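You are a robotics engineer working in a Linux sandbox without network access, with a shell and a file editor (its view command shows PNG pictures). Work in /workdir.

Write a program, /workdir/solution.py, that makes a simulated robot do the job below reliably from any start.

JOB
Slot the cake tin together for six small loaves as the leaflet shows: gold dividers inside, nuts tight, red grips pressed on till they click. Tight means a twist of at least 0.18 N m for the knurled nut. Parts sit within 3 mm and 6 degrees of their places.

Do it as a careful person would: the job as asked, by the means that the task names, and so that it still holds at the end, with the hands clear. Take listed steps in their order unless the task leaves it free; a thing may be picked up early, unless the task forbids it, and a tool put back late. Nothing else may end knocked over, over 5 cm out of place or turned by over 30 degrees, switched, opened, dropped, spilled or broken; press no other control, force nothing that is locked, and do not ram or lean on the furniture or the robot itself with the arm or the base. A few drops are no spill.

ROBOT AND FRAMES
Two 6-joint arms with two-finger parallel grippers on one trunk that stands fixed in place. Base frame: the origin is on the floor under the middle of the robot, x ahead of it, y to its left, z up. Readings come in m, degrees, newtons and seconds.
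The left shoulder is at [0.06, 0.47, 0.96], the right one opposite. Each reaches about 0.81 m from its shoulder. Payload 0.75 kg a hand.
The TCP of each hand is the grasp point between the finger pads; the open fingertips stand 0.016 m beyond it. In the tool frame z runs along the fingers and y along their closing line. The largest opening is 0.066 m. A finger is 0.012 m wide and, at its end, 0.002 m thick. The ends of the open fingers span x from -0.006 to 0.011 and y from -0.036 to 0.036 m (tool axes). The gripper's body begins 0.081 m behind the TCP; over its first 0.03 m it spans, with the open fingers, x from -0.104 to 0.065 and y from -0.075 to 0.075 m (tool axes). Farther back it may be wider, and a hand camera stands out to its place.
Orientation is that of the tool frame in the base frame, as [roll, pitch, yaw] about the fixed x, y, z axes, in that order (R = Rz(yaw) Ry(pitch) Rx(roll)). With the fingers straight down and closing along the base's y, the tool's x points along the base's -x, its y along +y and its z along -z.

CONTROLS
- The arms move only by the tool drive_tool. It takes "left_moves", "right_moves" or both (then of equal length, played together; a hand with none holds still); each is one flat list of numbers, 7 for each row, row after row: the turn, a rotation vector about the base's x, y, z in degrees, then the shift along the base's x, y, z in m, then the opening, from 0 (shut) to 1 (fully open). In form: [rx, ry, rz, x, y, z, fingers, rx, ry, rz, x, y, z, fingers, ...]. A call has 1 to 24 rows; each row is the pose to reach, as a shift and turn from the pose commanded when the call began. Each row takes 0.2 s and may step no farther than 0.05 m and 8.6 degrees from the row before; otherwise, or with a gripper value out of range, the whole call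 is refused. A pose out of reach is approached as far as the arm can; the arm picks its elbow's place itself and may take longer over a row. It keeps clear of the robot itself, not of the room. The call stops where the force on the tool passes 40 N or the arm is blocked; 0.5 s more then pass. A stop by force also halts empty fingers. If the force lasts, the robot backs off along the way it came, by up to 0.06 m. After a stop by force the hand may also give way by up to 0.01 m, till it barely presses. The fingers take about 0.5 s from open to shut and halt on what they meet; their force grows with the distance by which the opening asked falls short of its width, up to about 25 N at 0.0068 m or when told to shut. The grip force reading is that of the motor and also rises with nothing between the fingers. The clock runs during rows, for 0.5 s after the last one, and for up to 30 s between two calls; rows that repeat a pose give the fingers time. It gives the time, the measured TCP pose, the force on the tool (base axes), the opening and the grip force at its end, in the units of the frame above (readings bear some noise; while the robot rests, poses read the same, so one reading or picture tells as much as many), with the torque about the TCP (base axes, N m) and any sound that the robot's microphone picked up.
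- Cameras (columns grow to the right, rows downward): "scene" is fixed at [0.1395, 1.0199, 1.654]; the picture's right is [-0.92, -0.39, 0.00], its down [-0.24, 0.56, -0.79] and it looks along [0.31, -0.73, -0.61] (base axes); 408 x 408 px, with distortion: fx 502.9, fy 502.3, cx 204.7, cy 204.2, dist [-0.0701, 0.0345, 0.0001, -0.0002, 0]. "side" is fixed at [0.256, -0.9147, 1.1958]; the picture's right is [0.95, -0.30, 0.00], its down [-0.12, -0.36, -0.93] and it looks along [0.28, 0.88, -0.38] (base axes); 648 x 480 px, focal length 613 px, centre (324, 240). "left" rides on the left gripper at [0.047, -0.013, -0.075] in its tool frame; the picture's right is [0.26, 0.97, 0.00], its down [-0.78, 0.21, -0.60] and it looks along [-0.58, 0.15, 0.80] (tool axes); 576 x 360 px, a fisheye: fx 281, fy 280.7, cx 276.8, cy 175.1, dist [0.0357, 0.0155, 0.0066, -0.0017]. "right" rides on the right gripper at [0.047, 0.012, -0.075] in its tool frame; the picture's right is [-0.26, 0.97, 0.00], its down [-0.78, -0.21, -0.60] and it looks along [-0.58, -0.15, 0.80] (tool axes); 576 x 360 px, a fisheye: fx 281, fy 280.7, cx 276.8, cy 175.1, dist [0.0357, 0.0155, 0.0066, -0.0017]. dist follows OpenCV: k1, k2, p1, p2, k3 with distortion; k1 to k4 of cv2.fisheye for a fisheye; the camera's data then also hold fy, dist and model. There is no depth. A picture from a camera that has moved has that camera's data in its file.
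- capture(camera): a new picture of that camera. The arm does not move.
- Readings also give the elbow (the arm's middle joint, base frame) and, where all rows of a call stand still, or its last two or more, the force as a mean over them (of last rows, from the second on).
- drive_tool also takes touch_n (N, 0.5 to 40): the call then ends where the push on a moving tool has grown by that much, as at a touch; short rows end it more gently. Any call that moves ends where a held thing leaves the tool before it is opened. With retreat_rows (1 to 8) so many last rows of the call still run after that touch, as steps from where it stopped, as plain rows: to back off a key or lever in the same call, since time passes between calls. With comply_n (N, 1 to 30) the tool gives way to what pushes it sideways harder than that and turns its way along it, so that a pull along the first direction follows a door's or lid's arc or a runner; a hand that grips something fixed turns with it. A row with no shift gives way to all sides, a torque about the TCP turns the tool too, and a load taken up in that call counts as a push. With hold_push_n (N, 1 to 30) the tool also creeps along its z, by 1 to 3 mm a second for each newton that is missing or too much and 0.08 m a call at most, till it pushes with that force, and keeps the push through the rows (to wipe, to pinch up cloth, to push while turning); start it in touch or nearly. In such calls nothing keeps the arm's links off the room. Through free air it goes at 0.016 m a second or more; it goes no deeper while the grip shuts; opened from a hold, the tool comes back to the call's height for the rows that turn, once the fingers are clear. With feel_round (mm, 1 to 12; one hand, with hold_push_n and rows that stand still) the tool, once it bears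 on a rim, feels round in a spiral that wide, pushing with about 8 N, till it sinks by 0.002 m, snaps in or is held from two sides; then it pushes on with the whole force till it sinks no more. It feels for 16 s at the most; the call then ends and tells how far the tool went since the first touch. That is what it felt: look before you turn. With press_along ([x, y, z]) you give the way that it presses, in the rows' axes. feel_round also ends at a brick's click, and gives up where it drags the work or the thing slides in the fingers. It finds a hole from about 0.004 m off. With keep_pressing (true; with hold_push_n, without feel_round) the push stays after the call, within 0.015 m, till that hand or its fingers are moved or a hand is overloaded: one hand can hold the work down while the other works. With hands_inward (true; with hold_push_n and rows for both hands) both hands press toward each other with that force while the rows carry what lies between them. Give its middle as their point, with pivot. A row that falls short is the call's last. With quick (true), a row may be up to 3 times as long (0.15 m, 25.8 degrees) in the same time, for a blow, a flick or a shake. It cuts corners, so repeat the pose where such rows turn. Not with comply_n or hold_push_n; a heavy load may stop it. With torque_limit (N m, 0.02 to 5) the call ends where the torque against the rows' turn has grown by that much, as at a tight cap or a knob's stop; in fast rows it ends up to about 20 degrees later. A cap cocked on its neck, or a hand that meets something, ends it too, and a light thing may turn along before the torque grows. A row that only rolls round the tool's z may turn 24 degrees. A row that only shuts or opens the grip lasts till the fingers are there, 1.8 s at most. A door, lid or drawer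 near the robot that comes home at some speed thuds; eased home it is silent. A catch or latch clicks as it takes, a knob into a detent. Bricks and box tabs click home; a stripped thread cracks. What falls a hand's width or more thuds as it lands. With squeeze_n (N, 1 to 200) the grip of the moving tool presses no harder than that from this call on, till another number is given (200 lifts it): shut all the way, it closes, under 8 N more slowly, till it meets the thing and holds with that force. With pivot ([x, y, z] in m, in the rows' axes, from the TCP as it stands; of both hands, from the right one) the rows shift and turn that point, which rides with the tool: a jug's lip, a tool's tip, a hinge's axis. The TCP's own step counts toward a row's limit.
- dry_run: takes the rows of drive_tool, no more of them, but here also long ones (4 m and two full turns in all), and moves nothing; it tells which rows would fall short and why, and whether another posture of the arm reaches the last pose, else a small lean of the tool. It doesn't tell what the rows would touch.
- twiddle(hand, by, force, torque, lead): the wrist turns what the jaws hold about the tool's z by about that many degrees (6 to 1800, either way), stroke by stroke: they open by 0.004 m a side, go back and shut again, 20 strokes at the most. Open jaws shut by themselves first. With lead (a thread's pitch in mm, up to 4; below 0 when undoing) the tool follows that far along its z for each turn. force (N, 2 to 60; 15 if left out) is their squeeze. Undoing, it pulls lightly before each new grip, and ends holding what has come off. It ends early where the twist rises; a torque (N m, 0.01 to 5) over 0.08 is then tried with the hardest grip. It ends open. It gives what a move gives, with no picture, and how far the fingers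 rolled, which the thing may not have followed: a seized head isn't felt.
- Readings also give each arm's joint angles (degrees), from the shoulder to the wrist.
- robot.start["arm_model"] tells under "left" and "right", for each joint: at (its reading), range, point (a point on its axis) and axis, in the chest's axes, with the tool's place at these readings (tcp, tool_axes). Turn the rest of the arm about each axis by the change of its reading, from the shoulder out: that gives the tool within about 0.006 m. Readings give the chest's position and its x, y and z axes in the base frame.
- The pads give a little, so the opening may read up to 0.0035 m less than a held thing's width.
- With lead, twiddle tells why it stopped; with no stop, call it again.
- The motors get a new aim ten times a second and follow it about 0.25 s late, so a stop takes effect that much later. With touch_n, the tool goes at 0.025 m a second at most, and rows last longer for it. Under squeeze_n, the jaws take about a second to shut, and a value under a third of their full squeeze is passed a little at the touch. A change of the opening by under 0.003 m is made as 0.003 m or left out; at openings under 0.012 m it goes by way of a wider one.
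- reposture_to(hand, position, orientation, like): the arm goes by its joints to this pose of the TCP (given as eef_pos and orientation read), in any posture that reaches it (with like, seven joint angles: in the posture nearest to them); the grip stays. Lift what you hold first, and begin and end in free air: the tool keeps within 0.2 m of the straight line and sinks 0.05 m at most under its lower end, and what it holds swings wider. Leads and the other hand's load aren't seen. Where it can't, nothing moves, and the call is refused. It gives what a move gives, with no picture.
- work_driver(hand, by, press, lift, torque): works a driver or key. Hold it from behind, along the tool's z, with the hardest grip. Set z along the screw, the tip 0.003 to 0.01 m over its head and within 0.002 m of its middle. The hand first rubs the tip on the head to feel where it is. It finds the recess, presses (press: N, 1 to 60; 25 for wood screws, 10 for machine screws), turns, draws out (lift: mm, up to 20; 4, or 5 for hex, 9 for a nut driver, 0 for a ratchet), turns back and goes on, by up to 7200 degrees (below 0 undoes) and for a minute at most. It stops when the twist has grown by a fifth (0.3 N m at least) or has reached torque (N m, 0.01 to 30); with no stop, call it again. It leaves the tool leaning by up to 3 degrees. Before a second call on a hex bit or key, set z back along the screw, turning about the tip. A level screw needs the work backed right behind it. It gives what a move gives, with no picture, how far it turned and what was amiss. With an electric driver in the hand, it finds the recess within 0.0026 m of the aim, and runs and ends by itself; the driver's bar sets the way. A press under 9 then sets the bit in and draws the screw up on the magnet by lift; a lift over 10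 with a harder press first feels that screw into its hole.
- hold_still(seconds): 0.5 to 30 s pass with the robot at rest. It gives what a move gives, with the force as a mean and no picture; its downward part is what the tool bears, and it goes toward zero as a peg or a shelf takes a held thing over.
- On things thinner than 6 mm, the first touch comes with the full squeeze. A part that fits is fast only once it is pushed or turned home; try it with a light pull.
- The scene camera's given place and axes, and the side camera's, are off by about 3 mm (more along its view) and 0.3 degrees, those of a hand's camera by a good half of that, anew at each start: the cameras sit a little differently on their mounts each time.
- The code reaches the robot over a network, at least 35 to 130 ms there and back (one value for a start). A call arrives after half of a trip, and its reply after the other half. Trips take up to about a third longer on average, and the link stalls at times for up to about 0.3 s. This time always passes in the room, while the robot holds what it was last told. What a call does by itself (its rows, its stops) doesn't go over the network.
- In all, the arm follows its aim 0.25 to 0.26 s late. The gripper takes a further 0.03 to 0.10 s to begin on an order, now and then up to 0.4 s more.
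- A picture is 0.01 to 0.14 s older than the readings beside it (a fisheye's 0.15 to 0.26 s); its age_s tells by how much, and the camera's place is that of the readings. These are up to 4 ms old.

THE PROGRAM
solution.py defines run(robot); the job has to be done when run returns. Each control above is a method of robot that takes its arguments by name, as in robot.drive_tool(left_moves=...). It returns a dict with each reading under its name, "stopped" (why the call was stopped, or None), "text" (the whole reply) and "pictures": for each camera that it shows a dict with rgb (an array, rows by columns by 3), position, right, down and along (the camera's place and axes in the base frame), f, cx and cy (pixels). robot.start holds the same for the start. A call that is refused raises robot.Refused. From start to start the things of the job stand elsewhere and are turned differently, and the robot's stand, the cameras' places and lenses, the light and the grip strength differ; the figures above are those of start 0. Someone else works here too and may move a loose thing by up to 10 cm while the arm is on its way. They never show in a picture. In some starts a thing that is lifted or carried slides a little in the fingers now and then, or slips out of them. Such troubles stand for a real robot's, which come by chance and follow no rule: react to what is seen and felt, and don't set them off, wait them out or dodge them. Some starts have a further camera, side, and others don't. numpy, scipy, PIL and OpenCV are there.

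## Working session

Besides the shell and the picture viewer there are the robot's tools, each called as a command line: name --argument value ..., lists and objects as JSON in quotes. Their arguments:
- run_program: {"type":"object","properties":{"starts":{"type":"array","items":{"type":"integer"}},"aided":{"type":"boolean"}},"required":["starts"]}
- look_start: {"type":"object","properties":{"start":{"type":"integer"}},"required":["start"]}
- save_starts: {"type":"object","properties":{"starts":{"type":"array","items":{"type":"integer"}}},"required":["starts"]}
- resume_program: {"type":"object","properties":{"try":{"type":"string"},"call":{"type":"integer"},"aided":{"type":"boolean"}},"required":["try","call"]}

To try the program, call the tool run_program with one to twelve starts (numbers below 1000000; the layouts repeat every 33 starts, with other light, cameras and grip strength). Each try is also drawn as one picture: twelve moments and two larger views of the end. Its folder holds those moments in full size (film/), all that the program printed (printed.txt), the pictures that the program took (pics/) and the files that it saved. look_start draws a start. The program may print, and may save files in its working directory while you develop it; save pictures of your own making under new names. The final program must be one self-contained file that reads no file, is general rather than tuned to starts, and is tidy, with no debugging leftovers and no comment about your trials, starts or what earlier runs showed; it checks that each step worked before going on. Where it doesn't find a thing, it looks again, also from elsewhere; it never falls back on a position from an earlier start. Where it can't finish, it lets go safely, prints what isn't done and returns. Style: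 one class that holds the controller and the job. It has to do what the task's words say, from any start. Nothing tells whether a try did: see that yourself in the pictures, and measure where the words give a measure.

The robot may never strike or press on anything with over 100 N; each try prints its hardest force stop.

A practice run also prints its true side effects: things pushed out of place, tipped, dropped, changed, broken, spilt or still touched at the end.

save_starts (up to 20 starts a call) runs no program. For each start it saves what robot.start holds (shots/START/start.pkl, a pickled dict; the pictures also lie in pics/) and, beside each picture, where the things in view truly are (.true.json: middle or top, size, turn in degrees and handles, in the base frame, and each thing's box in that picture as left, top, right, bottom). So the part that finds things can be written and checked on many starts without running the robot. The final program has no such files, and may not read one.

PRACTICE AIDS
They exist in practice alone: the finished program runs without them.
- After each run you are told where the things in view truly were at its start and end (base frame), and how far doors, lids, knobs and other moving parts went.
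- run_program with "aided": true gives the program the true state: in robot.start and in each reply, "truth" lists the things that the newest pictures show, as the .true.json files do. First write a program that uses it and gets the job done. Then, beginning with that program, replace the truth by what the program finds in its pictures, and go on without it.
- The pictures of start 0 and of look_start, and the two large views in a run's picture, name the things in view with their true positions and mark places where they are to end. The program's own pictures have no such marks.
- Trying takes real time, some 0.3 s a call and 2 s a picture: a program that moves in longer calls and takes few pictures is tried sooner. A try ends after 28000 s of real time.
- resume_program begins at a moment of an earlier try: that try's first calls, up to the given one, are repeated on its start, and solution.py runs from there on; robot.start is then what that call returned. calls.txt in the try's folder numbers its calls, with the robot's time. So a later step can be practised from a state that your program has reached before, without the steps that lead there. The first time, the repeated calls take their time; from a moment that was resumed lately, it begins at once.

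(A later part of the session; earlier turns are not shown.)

```bash
cd /workdir && cat p4_h_job.py && cat s6.py && cat mk.sh
```

```text
    # ---- mishaps

    def shows(self, part):
        """Looks at a part from up to two sides. True if it is where it is believed to be."""
        place = apply(world(part), part.shape.points.mean(0))
        arm = min((arm for arm in self.arms if arm.held is None), key=lambda arm: length(place - arm.shoulder))
        arm.opening = OPEN
        for swing in (0.5, -0.5):
            tool = self.viewpoint(arm, place, 0.2, bearing(arm, place) + swing, 55, self.other(arm).hand.local)
            self.fly([(arm, tool)], CARRY_HEIGHT)
            count, share = self.evidence(self.look(arm), part)
            if count > 8 and share > 0.45:
                return True
        return False

    def find_fallen(self, part):
        """Sees whether a part has dropped into a place of its own, and searches for a nut or a grip that hasn't."""
        last = world(part)
        if part.name == "wall":
            rests = [(part.stand, part.home), (self.plate, part.seat), (self.plate, shifted(part.seat, SLOT_DEEP * Z))]
            for part.parent, part.local in sorted(rests, key=lambda rest: length((rest[0].local @ rest[1] - last)[:2, 3])):
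                self.loosen(part, spread((8, 0.6, 2), (2, 1.5, 0.3)), anew=True)
                if self.shows(part):
                    return
            raise RuntimeError("a wall has fallen over")
        self.loose = without(self.loose, part)
        for place in self.corners + self.sides:
            if place.part is None and place.name == part.name and length((self.plate.local @ place.seat - last)[:2, 3]) < 0.03:
                self.install(part, place)
            if place.part is part and not self.shows(part):
                place.part, self.bodies, self.nodes = None, without(self.bodies, part), without(self.nodes, part)
        self.search_loose(np.r_[last[:2, 3], TABLE])

    def free_hands(self):
        """Takes the load off the hands, opens those that carry nothing, and lifts them clear."""
        for arm in filter(self.has_lost, self.arms):
            hang(arm.held, None)
            self.fallen.append(arm.held)
            arm.held = None
        self.relax(*self.arms)
        for arm in self.arms:
            if arm.held is None:
                self.let_go(arm.opening or min(OPEN, arm.gap + 0.016), arm, height=np.clip(0.97 - arm.hand.local[2, 3], 0, 0.06))
            else:
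                self.rise(max(0, CARRY_HEIGHT - arm.hand.local[2, 3]) if arm.held.name == "wall" else 0.025, arm, step=0.012)

    def put_back(self, arm):
        """Sets a held wall back into its stand, or a nut or a grip on to the board."""
        part = arm.held
        if part.name == "wall":
            tool = part.stand.local @ part.home @ inverse(world(part)) @ arm.hand.local
            self.fly([(arm, shifted(tool, 0.03 * Z))], CARRY_HEIGHT)
            self.go([(arm, shifted(tool, 0.025 * Z))], MM)
            self.lower(arm, tool)
            hang(part, part.stand)
            self.let_go(WALL_OPENING, arm, height=0.06)
        else:
            puts = self.puts(part, arm.gap + 0.016, range(0, 33, 8))
            held = inverse(arm.hand.local) @ world(part)
            put = min(puts, key=lambda put: put.cost + angle_between((put.tool @ held)[:3, 2], Z) / (10 * DEG))
            self.set_down(arm, put.tool, put.opening)

    def recover(self):
        """Gets the hands free, and sees where things are now."""
        self.free_hands()
        if self.front is None:
            return
        for node in (self.plate, self.small, self.large):
            self.loosen(node, planar(3, 1))
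        if self.left.held is not None and self.left.held.name != "wall":
            self.put_back(self.left)
        arm, place = self.left if self.left.held is None else self.right, self.plate.local[:3, 3]
        arm.opening = OPEN
        self.fly([(arm, self.viewpoint(arm, place, 0.3, avoid=self.other(arm).hand.local))], CARRY_HEIGHT)
        self.confirm(self.plate, arm)
        while self.fallen:
            self.find_fallen(self.fallen[0])
            self.fallen.pop(0)

    def persist(self, step):
        """Does a step, and takes it up again after a mishap. False if it can't be done."""
        for attempt in range(10):
            try:
                if attempt:
                    self.recover()
                step()
                return True
            except Exception as trouble:
                print("Trouble:", trouble)
        return False

    # ---- the steps of the leaflet

    def prepare(self):
        work = self.work_pose()
        self.make_room(work)
        self.turn_tin(work)
        self.park(self.right)

    def side_walls(self):
        if self.small.walls[-1].parent is self.small and (slide := self.stand_slide(self.plate.local)).any():
            self.slide_stand(self.left, self.small, self.small.walls[0], slide)
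        self.place_walls(self.left, self.small, False, LONG_ROWS[::2])

    def middle_divider(self):
        wall = next(wall for wall in self.small.walls if wall.gold)
        back = (self.small.home - self.small.local)[:3, 3]
        if wall.parent is self.small and length(back) > STAND_LEEWAY:
            self.slide_stand(self.left, self.small, wall, back - 0.034 * unit(back))
        self.place_walls(self.left, self.small, True, LONG_ROWS[1:2])
        self.park(self.left)

    def end_walls(self):
        self.place_walls(self.right, self.large, False, CROSS_ROWS[::3])

    def cross_dividers(self):
        self.place_walls(self.right, self.large, True, CROSS_ROWS[1:3])
        self.centre_walls()

    def next_place(self, places, strain):
        """Brings a stud or a side wall that isn't done within reach, first any that is half done, and returns it."""
        return self.present(sorted((place for place in places if not place.done), key=lambda place: place.part is None), strain)

    def nuts(self):
        while len(tight := [corner for corner in self.corners if corner.done]) < 4:
            # The first nut fixes the walls, wherever they have slid to by then.
            if len(tight) == 1 and abs(self.walls_offset()) > self.leeway:
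                self.leeway += 0.4 * MM
                self.slacken(tight[0])
                self.centre_walls()
            self.fit_nut_on(self.next_place(self.corners, self.stud_strain))

    def grips(self):
        while not all(side.done for side in self.sides):
            self.fit_grip_on(self.next_place(self.sides, self.grip_strain))

    def stands_back(self):
        for arm, stand in zip(self.arms, (self.small, self.large)):
            self.park(self.other(arm))
            self.return_stand(arm, stand)

    def withdraw(self):
        for arm in self.arms:
            if arm.held is not None:
                self.put_back(arm)
        self.park(*self.arms)

    def steps(self):
        return [self.survey, self.prepare, self.side_walls, self.middle_divider, self.end_walls, self.cross_dividers,
                self.nuts, self.grips, self.stands_back]

    def do_job(self):
        self.take_weight(self.arms)
        steps = self.steps()
        while steps and self.persist(steps[0]):
            steps.pop(0)
        if steps:
            print("Not done:", ", ".join(step.__name__.replace("_", " ") for step in steps))
            self.fallen = []
            self.persist(self.free_hands)
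        self.persist(self.withdraw)
VERBOSE=True; KEEP=False; MOST=5
def script(j,index):
    j.take_weight(j.arms)
    for j.index,step in enumerate(j.steps()):
        if j.index>=index:
            if not j.persist(step): shout('NOT DONE',step.__name__); break
            j.checkpoint(j.index+1)
    j.persist(j.withdraw); shout('END',j.verdict(),getattr(j,'mishaps',''))
#!/bin/bash
# mk.sh script.py -> dev solution ; mk.sh -> final solution
cd /workdir
if [ -n "$1" ]; then cat p[1-4]_*.py devwrap.py $1 > solution.py; else cat p[1-5]_*.py > solution.py; fi
python -m pyflakes solution.py 2>/dev/null | head; python -c "import ast;ast.parse(open('/workdir/solution.py').read())"; wc -l solution.py
```

```bash
cd /workdir && cat p4_d_tin.py && cat devwrap.py
```

```text
    # ---- turning the tin

    def corner_tracks(self, arm, frames):
        """The ways in which a hand can follow a stud or a nut through these poses of the plate, and how far."""
        others, tracks = self.obstacles(*(body for body in self.bodies if hangs_on(body, self.plate))), []
        walled = any(wall.parent is self.plate for wall in self.small.walls)
        turns = np.array([wrap(yaw_of(frame) - yaw_of(frames[0])) for frame in frames])
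        # On a nut the hand turns with the tin, which trails, but keeps clockwise of it: that can only tighten the nut.
        turns -= np.clip(0.7 * turns, 0, 11 * DEG)
        for corner in self.corners:
            points = [apply(frame @ corner.seat, MM * Z) for frame in frames]
            headings = bearing(arm, points[0]) + turns if corner.part else [bearing(arm, point) for point in points]
            shallow = walled and corner.part is None
            for lean, swing in product(range(0, 31 if shallow else 51, 10), range(-100, 61, 20) if corner.part else (-25, 0, 25)):
                tools = [pinch(point, hand_axes(heading + swing * DEG, lean * DEG), (5.5 if walled else 12) * MM)
                         for point, heading in zip(points, headings)]
                strains = []
                for tool in tools:
                    if effort(arm, tool) > 1 or min(room(tool, 0.04, others, TABLE + WALL_HIGH * walled)) < 5 * MM:
                        break
                    strains.append(effort(arm, tool))
                if len(strains) > 1:
                    cost = max(strains) ** 2 + lean / (25 if shallow else 50) + abs(swing) / 100 + bool(corner.part)
                    width = 2 * (NUT_RADIUS if corner.part else STUD_RADIUS)
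                    tracks.append(Record(tools=np.array(tools), count=len(strains), cost=cost, width=width,
                                         opening=width + 0.018, squeeze=12 if corner.part else 200))
        return tracks

    def plan_turn(self, frames):
        """A track for each hand, such that the two take the tin as far as they can through these poses."""
        plans = []
        for left, right in product(*(self.corner_tracks(arm, frames) for arm in self.arms)):
            clear = (hands_gap(left.tools, right.tools) > 0.015) & (left.tools[:, 1, 3] > right.tools[:, 1, 3] - 0.03)
            count = min(left.count, right.count, [*clear, False].index(False))
            if count > 1:
                plans.append((count, -left.cost - right.cost, (left, right)))
        if not plans:
            raise RuntimeError("can't get both hands on the tin")
        count, _, pair = max(plans, key=lambda plan: plan[:2])
        for track in pair:
            track.tools = track.tools[:count]
        return pair

    def kept_clear(self, frames):
        """Poses of the tin, shifted to the right as far as it takes to clear the small stand and the loose parts."""
        bodies = [self.small, *(part for part in self.loose if part.parent is None and part.local[1, 3] > frames[0][1, 3])]
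        points = np.vstack([apply(world(body), body.shape.points) for body in bodies])
        shifts = -np.outer(np.arange(0, 0.06, 2 * MM), Y)
        for frame in frames:
            local = apply(inverse(frame), points - shifts[:, None])
            clear = np.abs(local[..., :2]).max(2).min(1) > PLATE_HALF + 5 * MM
            yield shifted(frame, shifts[clear.argmax()])

    def turn_tin(self, goal, done=lambda: False):
        """Slides the tin towards a pose with both hands, each pinching a stud or a nut."""
        for attempt in range(8):
            start = self.plate.local
            distance, angle = apart(start, goal)
            if distance < (8 + 2 * attempt) * MM and angle < (5 + attempt) * DEG or done():
                return
            trail = 5 * DEG * np.sign(wrap(yaw_of(goal) - yaw_of(start))) * any(corner.part for corner in self.corners)
            shares = np.linspace(0, 1, int(max(distance / 0.012, angle / (6 * DEG))) + 3)
            frames = [pose(between(start, goal, min(1, 2 * share))[:3, 3], between(start, goal, share))
                      @ flat(0, 0, 0, share * trail) for share in shares]
            holds = list(zip(self.arms, self.plan_turn([start, *self.kept_clear(frames[1:])])))
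            if not self.pinch_corners(holds):
                continue
            before, since = self.hand_line(), self.plate.local @ inverse(start)
            # Both paths have the same steps, or the hands would pull against each other.
            reply = self.drive({arm.side: [joints_for(arm, since @ between(*ends, share))
                                           for ends in zip(track.tools, track.tools[1:]) for share in (0.5, 1)]
                                for arm, track in holds}, True)
            self.relax(*self.arms)
            self.plate.local = self.hand_line() @ inverse(before) @ self.plate.local
            self.let_go([track.opening for _, track in holds], *self.arms, height=0.06)
            self.loosen(self.plate, planar(9, 4) if reply["stopped"] else planar(3, 1.5))
            for stand in (self.small, self.large):
                self.loosen(stand, planar(1.5, 0.5))
            self.confirm(self.plate, *self.arms)
        raise RuntimeError("the tin doesn't follow the hands")

    def pinch_corners(self, holds):
        """Shuts hands on studs or nuts, given as (arm, track). False if the tin has moved or they miss."""
        start, arms = self.plate.local, [arm for arm, _ in holds]
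        for arm, track in holds:
            arm.opening = track.opening
        self.fly([(arm, shifted(track.tools[0], 0.055 * Z)) for arm, track in holds])
        if not self.confirm(self.plate, *arms) or apart(self.plate.local, start)[0] > 8 * MM:
            return False
        goals = [(arm, self.plate.local @ inverse(start) @ track.tools[0]) for arm, track in holds]
        if self.close_on(goals, [track.width for _, track in holds], [track.squeeze for _, track in holds]):
            return True
        self.let_go([track.opening for _, track in holds], *arms, height=0.06)
        self.loosen(self.plate, planar(3, 1.5))
        self.confirm(self.plate, *arms)
        return False

    def hand_line(self):
        """The level frame between the two hands' pads."""
        a, b = (apply(arm.hand.local, PAD) for arm in self.arms)
        return flat(*(a + b)[:2] / 2, 0, np.arctan2(*(a - b)[1::-1]))

    def tin_places(self):
        """Places beside the small stand at which the tin can turn, from the nearest to the farthest."""
        side = apply(self.small.local, (self.small.shape.boxes[0, 1, 0], 0, 0))[1]
        return [(max(self.front + back, 0.385), side - SWEEP, TABLE) for back in (0.01, 0.035, 0.06)]

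    def present(self, tasks, strain):
        """Turns the tin, where needed, till a hand can do one of the tasks, and returns that one."""
        for attempt in range(4):
            ready = [task for task in tasks if strain(self.plate.local, task) <= 1]
            if ready:
                return ready[0]
            choices, yaw = [], yaw_of(self.plate.local)
            for frame in self.kept_clear([flat(x, y + nearer, z, yaw + angle * DEG) for (x, y, z), nearer, angle in
                                          product(self.tin_places(), (0, 0.035), range(-170, 171, 10))]):
                angle = wrap(yaw_of(frame) - yaw) / DEG
                strains = np.array([strain(frame, task) for task in tasks])
                gain = np.interp(strains, (0.5, 0.85, 1, 3), (1, 0.8, 0.1, 0)).sum()
                choices.append((gain - abs(angle + 10) / 250 - 2 * apart(frame, self.plate.local)[0], frame))
            goal = max(choices, key=lambda choice: choice[0])[1]
            self.clear_way(goal)
            self.turn_tin(goal, lambda: min(strain(self.plate.local, task) for task in tasks) < 0.75)
        raise RuntimeError("can't turn the tin to where the hand reaches")

    def work_pose(self):
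        """A pose for the tin in which each arm works along one set of walls."""
        choices = []
        for place, yaw in product(self.tin_places(), range(-60, -34, 5)):
            frame = flat(*place, yaw * DEG)
            cost = sum(self.wall_hold(arm, wall, [frame @ seat]).cost for arm, wall, seat in (
                (self.left, self.small.walls[0], wall_seat(LONG_ROWS[0], False)),
                (self.left, self.small.walls[0], wall_seat(LONG_ROWS[-1], False)),
                (self.right, self.large.walls[0], wall_seat(CROSS_ROWS[0], True)),
                (self.right, self.large.walls[0], wall_seat(CROSS_ROWS[-1], True))))
            choices.append((cost + abs(yaw + 45) / 100 + 6 * max(0, self.front + 0.04 - place[0]), frame))
        return facing(min(choices, key=lambda choice: choice[0])[1], yaw_of(self.plate.local))

    def clear_way(self, goal, slide=0 * X):
        """Moves the loose parts away from where the tin is going to turn, and from where the small stand is to slide."""
        centres = np.linspace(self.plate.local[:2, 3], goal[:2, 3], 5)

        def in_the_way(part):
            points = apply(world(part), part.shape.points[::4])
            ahead = min(self.board_edge(point - share * slide)[0] for point in points for share in (0, 0.5, 1))
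            return (part.parent is None or not part.flat) and (
                length(centres - points[:, None, :2]).min() < SWEEP + 0.01 or (slide.any() and ahead < 8 * MM))

        for attempt in range(12):
            blocking = [part for part in self.loose if in_the_way(part)]
            if blocking:
                self.move_part(blocking[attempt % len(blocking)])

    def make_room(self, work):
        """Finds the nuts and the grips, and clears the table for the tin."""
        self.search_loose()
        self.clear_way(work, self.stand_slide(work))
        self.park(self.left)
        short = SWEEP + 3 * MM - off_board(self.large.local, self.large.shape, work[:3, 3])[0]
        short = min(short, 0.037 - apart(self.large.local, self.large.home)[0])
        if short > 4 * MM:
            self.slide_stand(self.right, self.large, self.large.walls[1], -short * self.large.local[:3, 1])


# ---- dev only
import pickle, glob, os
np.set_printoptions(precision=1, suppress=True, linewidth=200)
_print=print; _log=open('log.txt','w')
def print(*a): _print(*a,file=_log,flush=True)
def shout(*a): print(*a); _print(*a)
class Proxy:
    def __init__(self, robot): self.r=robot; self.start=robot.start; self.n=0; self.truth=robot.start.get('truth') or []; self.clock=robot.start.get('clock',0); self.last=None; self.log=[]; self.Refused=robot.Refused
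    def __getattr__(self, name):
        def call(**k):
            r=getattr(self.r,name)(**k); self.n+=1; self.last=name
            if r.get('truth') and name=='capture': self.truth=r['truth']
            self.clock=r.get('clock',self.clock)
            if name!='capture': self.reply=r
            if r.get('stopped') and 'torque grew' not in r['stopped']: print('   [stop] %.0fs'%self.clock, r['stopped'][11:75])
            if r.get('heard'): print('   [sound] %.0fs #%d'%(self.clock,self.n),r['heard'])
            return r
        return call
TRUE={'floor plate':('tin floor plate',),'small stand':('small wall stand',),'large stand':('large wall stand',),'wall':('side wall','end wall','middle divider','cross divider'),'nut':('knurled nut',),'grip':('tin grip',)}
class Dev(TinFitter):
    def err(self,node):
        F=world(node); c=apply(F,(0,0,{'wall':0.035,'floor plate':0.042,'small stand':0.014,'large stand':0.014}.get(node.name,0)))
        T=[t for t in self.robot.truth if t['name'] in TRUE[node.name]]
        if not T: return '?'
        t=min(T,key=lambda t:length(t['centre']-c)); per=np.pi/2 if node.name=='floor plate' else np.pi
        return '%s y%.1f t%d'%((c-t['centre'])/MM,wrap(yaw_of(F)-t['yaw']*DEG,per)/DEG,t['tilt'])
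    def look(self,*arms):
        r=TinFitter.look(self,*arms)
        self.bad=(getattr(self,'bad',0)+1)*(r.total<0.5)
        if VERBOSE>1 or 0<self.bad<3: print('   look %d %s %.2f n%d strain %.1f'%(self.robot.n,''.join(a.side[0] for a in arms),r.total,r.count.sum(),r.strain),' '.join('%d'%(100*s) if c>8 else '-' for s,c in zip(r.share,r.count)))
        if KEEP: self.robot.log.append(dict(n=self.robot.n,views=[(v.shot,world(v.node),v.free>0.5,v.solids) for v in r.views],bodies=[(world(b),b.name,b.shape) for b in self.bodies],truth=self.robot.truth))
        return r
    def find_again(self,node,*arms):
        b=node.local; ok=TinFitter.find_again(self,node,*arms); self.say(' find_again',node.name,ok,(node.local-b)[:2,3]/MM,self.err(node)); return ok
    def calibrate(self,arm,view):
        b=arm.errors[:6]/DEG; TinFitter.calibrate(self,arm,view); self.say('calibrate',arm.side,b,arm.errors[:6]/DEG)
    def note(self,reply):
        r=TinFitter.note(self,reply)
        for k,v in reply.items():
            if 'out of reach' in k and k!='text': self.say('SHORT',k[0],str(v)[-90:],self.where(),self.left.hand.local[:3,3]/MM,self.right.hand.local[:3,3]/MM)
        for a in self.arms:
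            q=np.array(reply[a.side+'_joint angles'])[[0,1,3,4,5,6]]*(np.array([-1,1,1,-1,1,-1]) if a.side=='left' else 1)
            bad=np.abs(q-a.joints/DEG).max()>5; far=np.abs(a.aim-a.joints).max()>12*DEG and not reply['stopped']
            if (bad or far) and getattr(self,'told',0)<25: self.told=getattr(self,'told',0)+1; self.say('POSTURE',a.side,'read',q,'model',a.joints/DEG,'aim',a.aim/DEG,reply['stopped'])
        return r
    def learn_lag(self,a):
        m=(self.aim_for(a,a.joints,a.slack)-a.aim)/DEG; b=a.bias/DEG; TinFitter.learn_lag(self,a)
        if not a.bias.any() and getattr(self,'told',0)<12: self.told=getattr(self,'told',0)+1; self.say('  lag',a.side,m,'bias',b,self.where())
    def where(self):
        import traceback; return '/'.join(f.name for f in traceback.extract_stack()[-9:-2] if f.name not in('send','drive','call','note','learn_lag'))
    def say(self,*a): print('%4.0fs #%d'%(self.robot.clock,self.robot.n),*a)
    def press(self,arm,clicks):
        z=arm.hand.local[2,3]; n=self.robot.n; ok=TinFitter.press(self,arm,clicks); self.say(' press',ok,'steps',self.robot.n-n-1,'sank %.1f'%((z-arm.hand.local[2,3])/MM),'lean %.0f'%(angle_between(arm.hand.local[:3,2],-Z)/DEG)); return ok
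    def lower(self,arm,goal,stage=12*MM):
        left=TinFitter.lower(self,arm,goal,stage)
        if VERBOSE and arm.held is not None and arm.held.name!='wall': self.say('  lower left %.1f'%(left/MM),(arm.hand.local-goal)[:2,3]/MM,'Fz',self.robot.reply[arm.side+'_ft_force'][2])
        return left
    def roll(self,joints,fast,**k):
        r=TinFitter.roll(self,joints,fast,**k); A=self.left
        if A.opening>0: self.tw=getattr(self,'tw',[])+['(%+.0f)'%((A.hand.local-true_pose(A,joints,A.errors))[2,3]/MM)]
        return r
    def screw(self,nut,angle,fast=False,**k):
        z=nut.local[2,3]; r=TinFitter.screw(self,nut,angle,fast,**k); A=self.left
        self.tw=getattr(self,'tw',[])+['%.1f'%((z-NUT_SEAT)/MM) if fast else '%d:%d/%d%s'%(A.joints[5]/DEG,15.5/DEG*(A.aim-A.bias-A.joints)[5],100*r['left_wrist_torque'][2],'S'*bool(r['stopped']))]; return r
    def gap_to_stud(self,c):
        g=TinFitter.gap_to_stud(self,c); N=min((t for t in self.robot.truth if "nut" in t["name"]),key=lambda t:length(t["centre"]-self.left.hand.local[:3,3]),default=None); self.gp="gap %.1f up %.1f n%s"%(g[0]/MM,g[1]/MM,N and round(N["centre"][2]*1000)); return g
    def start_nut(self,c):
        A=self.left; zs=[]; drive=self.drive; self.drive=lambda *a,**k:(zs.append(A.hand.local[2,3]),drive(*a,**k))[1]
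        try: ok=TinFitter.start_nut(self,c)
        finally: del self.drive
        self.say('  started',ok,(np.array(zs+[A.hand.local[2,3]])-zs[0])[1:]/MM,self.gp); return ok
    def search_loose(self,near=None):
        n=self.robot.n; TinFitter.search_loose(self,near)
        if self.robot.n>n: self.say('  search',(self.robot.n-n)//2,'views','MISSING'*self.missing(),[p.name[0]+self.err(p).split('y')[0] for p in self.loose])
    def tighten(self,nut):
        t=TinFitter.tighten(self,nut); A=self.left
        if VERBOSE: self.say('  ',*self.tw,'| z %.1f twist %.2f'%((nut.local[2,3]-NUT_SEAT)/MM,t),'walk',(apply(A.hand.local,A.ahead*X)-A.axis)/MM,'gap %.1f'%(A.gap/MM))
        self.tw=[]; return t
    def see_held(self,arm,*w):
        TinFitter.see_held(self,arm,*w)
        if VERBOSE>1 or VERBOSE and arm.held.name=='grip': self.say(' held',self.err(arm.held),'| plate',self.err(self.plate),'| pad',(step_of(arm.pad.local)-np.r_[PAD,0,0,0])/spread(1,1))
    def lower_wall(self,arm,wall):
        n=self.robot.n; left=TinFitter.lower_wall(self,arm,wall); self.low='lowered left %.1f in %d calls'%(left/MM,self.robot.n-n); return left
    def seat_error(self,wall):
        e=TinFitter.seat_error(self,wall); self.say(getattr(self,'low',''),'seat err %.1f'%(e/MM),step_of(inverse(wall.seat)@wall.local)/spread(1,1),'t'+self.err(wall).split('t')[-1],np.array([lean_of(w) for w in self.loose_walls()])/DEG); return e
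    def walls_offset(self):
        o=TinFitter.walls_offset(self); self.say(' offset %.1f'%(o/MM),self.grid()); return o
    def persist(self,step):
        def logged():
            try: step()
            except Exception as e: self.tb(e); raise
        return TinFitter.persist(self,logged)
    def tb(self,e):
        import traceback; self.mishaps=getattr(self,'mishaps',[])+['%d:%s'%(self.robot.clock,str(e)[:34])]
        self.say('!!',type(e).__name__,'/'.join('%s:%d'%(f.name,f.lineno) for f in traceback.extract_tb(e.__traceback__)[1:]))
        if len(self.mishaps)>MOST: raise KeyboardInterrupt
    def recover(self):
        try: TinFitter.recover(self)
        except Exception as e: self.tb(e); raise
        self.say('recovered',self.err(self.plate)); self.checkpoint(self.index)
    def shows(self,part):
        ok=TinFitter.shows(self,part); self.say(' shows',part.name,ok,self.err(part)); return ok
    def carry(self,arm,goal):
        self.carried=1; TinFitter.carry(self,arm,goal)
    def fly(self,goals,height=CLEAR_HEIGHT):
        if getattr(self,'carried',0) and VERBOSE>1: self.say(' carry at %.3f'%height)
        self.carried=0; TinFitter.fly(self,goals,height)
    def fit_grip_on(self,c):
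        TinFitter.fit_grip_on(self,c); self.say('grip',self.grid()); self.checkpoint(self.index)
    def verdict(self):
        T={}
        for cam in ['scene','left','right']: self.robot.capture(camera=cam); T.update({(t['name'],*np.round(t['centre'],3)):t for t in self.robot.truth})
        T=list(T.values()); P=[t for t in T if 'plate' in t['name']][0]; out=[]
        W=[(0,r,-0.0032) for r in LONG_ROWS]+[(r,0,-0.0032) for r in CROSS_ROWS]
        for name,seats in (('wall',W),('nut',[c.seat[:3,3]-0.042*Z for c in self.corners]),('grip',[c.seat[:3,3]-0.042*Z for c in self.sides])):
            L=(np.array([t['centre'] for t in T if t['name'] in TRUE[name]]+[[9,9,9]])-P['centre'])@self.plate.local[:3,:3]
            out.append(name+' '+' '.join('%.1f'%min(99,length(L-s).min()/MM) for s in np.array(seats)))
        out.append('tilt %d'%max(t['tilt'] for t in T if t['name'] in TRUE['wall']+TRUE['grip']))
        out+=['%s %.0f'%(s.name[0],apart(s.local,s.home)[0]/MM) for s in (self.small,self.large)]
        return ' | '.join(out)
    def close_on(self,goals,width,squeeze=200):
        ok=TinFitter.close_on(self,goals,width,squeeze)
        if VERBOSE>1 or not ok: self.say(' close',ok,[(a.side[0],'%.1f'%(a.gap/MM),(a.hand.local-g)[:3,3]/MM) for a,g in goals])
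        return ok
    def drag(self,arm,stand,shift,o):
        b=stand.local; g=arm.gap; TinFitter.drag(self,arm,stand,shift,o); self.say('slid',stand.name,shift/MM,'got',(stand.local-b)[:2,3]/MM,'%.1f'%(wrap(yaw_of(stand.local)-yaw_of(b))/DEG),self.err(stand),'gap %.1f'%(g/MM))
    def return_stand(self,arm,stand):
        TinFitter.return_stand(self,arm,stand); self.say('stand',(stand.local-stand.home)[:2,3]/MM,self.err(stand))
    def look_again(self,part,tool):
        n=self.robot.n; p=TinFitter.look_again(self,part,tool)
        if p is None or self.robot.n-n>3: self.say('  look_again',part.name,world(part)[:3,3]/MM,'lean %.0f'%(np.arcsin(-tool[2,0])/DEG),'calls',self.robot.n-n,p and self.err(p),'| old',self.err(part))
        return p
    def turn_tin(self,goal,*a):
        TinFitter.turn_tin(self,goal,*a); self.say('turned',goal[:2,3]/MM,'%.0f'%(yaw_of(goal)/DEG),'off',(self.plate.local-goal)[:2,3]/MM,'%.1f'%(wrap(yaw_of(self.plate.local)-yaw_of(goal))/DEG),self.err(self.plate),self.nut_angles())
    def move_part(self,part):
        self.say('move',part.name,world(part)[:3,3]/MM,self.err(part)); TinFitter.move_part(self,part); self.say(' moved',[(world(p)[:3,3]/MM,self.err(p)) for p in self.loose[-1:]])
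    def nut_angles(self):
        T=self.robot.truth; P=[t for t in T if 'plate' in t['name']]; out=[]
        for c in self.corners:
            N=[t for t in T if 'nut' in t['name'] and c.part and length(t['centre']-world(c.part)[:3,3])<0.015]
            out.append('%d@%d'%((N[0]['yaw']-P[0]['yaw'])%360,1000*N[0]['centre'][2]) if N and P else '-')
        return out
    def fit_nut_on(self,c):
        TinFitter.fit_nut_on(self,c); self.say('nut',c.done,self.nut_angles(),self.err(self.plate),self.grid()); self.checkpoint(self.index)
    def grid(self):
        T=self.robot.truth; P=[t for t in T if 'plate' in t['name']]; W=[t for t in T if t['name'] in TRUE['wall'] and length(t['centre']-self.plate.local[:3,3])<0.13]
        if not P or not W: return '?'
        L=(np.array([t['centre'] for t in W])-P[0]['centre'])@self.plate.local[:3,:3]; seats=np.array([(0,r,-0.0032) for r in LONG_ROWS]+[(r,0,-0.0032) for r in CROSS_ROWS])
        D=np.array([l-seats[length(seats-l).argmin()] for l in L])/MM
        return 'grid %s max %.1f'%(D.mean(0),length(D).max())
    def checkpoint(self,index):
        if self.robot.last!='drive_tool': self.send({'left':[self.left.aim]},True)
        state={k:v for k,v in self.__dict__.items() if k!='robot'}
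        pickle.dump((index,state,self.robot.n),open('ck_%.2f.pkl'%self.robot.clock,'wb'))
        print('== checkpoint %d call %d t=%.0f'%(index,self.robot.n,self.robot.clock))
def run(robot):
    proxy=Proxy(robot); index=0
    if robot.start.get('clock',0)<1: job=Dev(proxy)
    else:
        f=max(glob.glob('/workdir/runs/*/ck_%.2f.pkl'%robot.start['clock']),key=os.path.getmtime)
        index,state,proxy.n=pickle.load(open(f,'rb')); job=Dev.__new__(Dev); job.__dict__.update(state); job.robot=proxy; job.readings=robot.start; job.mishaps=[]
        job.leeway=getattr(job,"leeway",1.9*MM)
        for a in job.arms: a.unreached=getattr(a,"unreached",[])
        for n in job.bodies+job.loose: n.shape=next(k for k in (PLATE,LONG_WALL,CROSS_WALL,SMALL_STAND,LARGE_STAND,NUT,TAKEN_NUT,GRIP) if k.lines.shape==n.shape.lines.shape and k.boxes.shape==n.shape.boxes.shape)
    try: script(job,index)
    except BaseException as e:
        pickle.dump((index,{k:v for k,v in job.__dict__.items() if k!='robot'},proxy.n),open('ck_9999.pkl','wb'))
        import traceback; shout('CRASH %.0fs'%proxy.clock,repr(e)[:150],'/'.join('%s:%d'%(f.name,f.lineno) for f in traceback.extract_tb(e.__traceback__)[1:]))
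    finally:
        if KEEP: pickle.dump(proxy.log,open('log.pkl','wb'))
        print('end calls',proxy.n,'t',proxy.clock)
```

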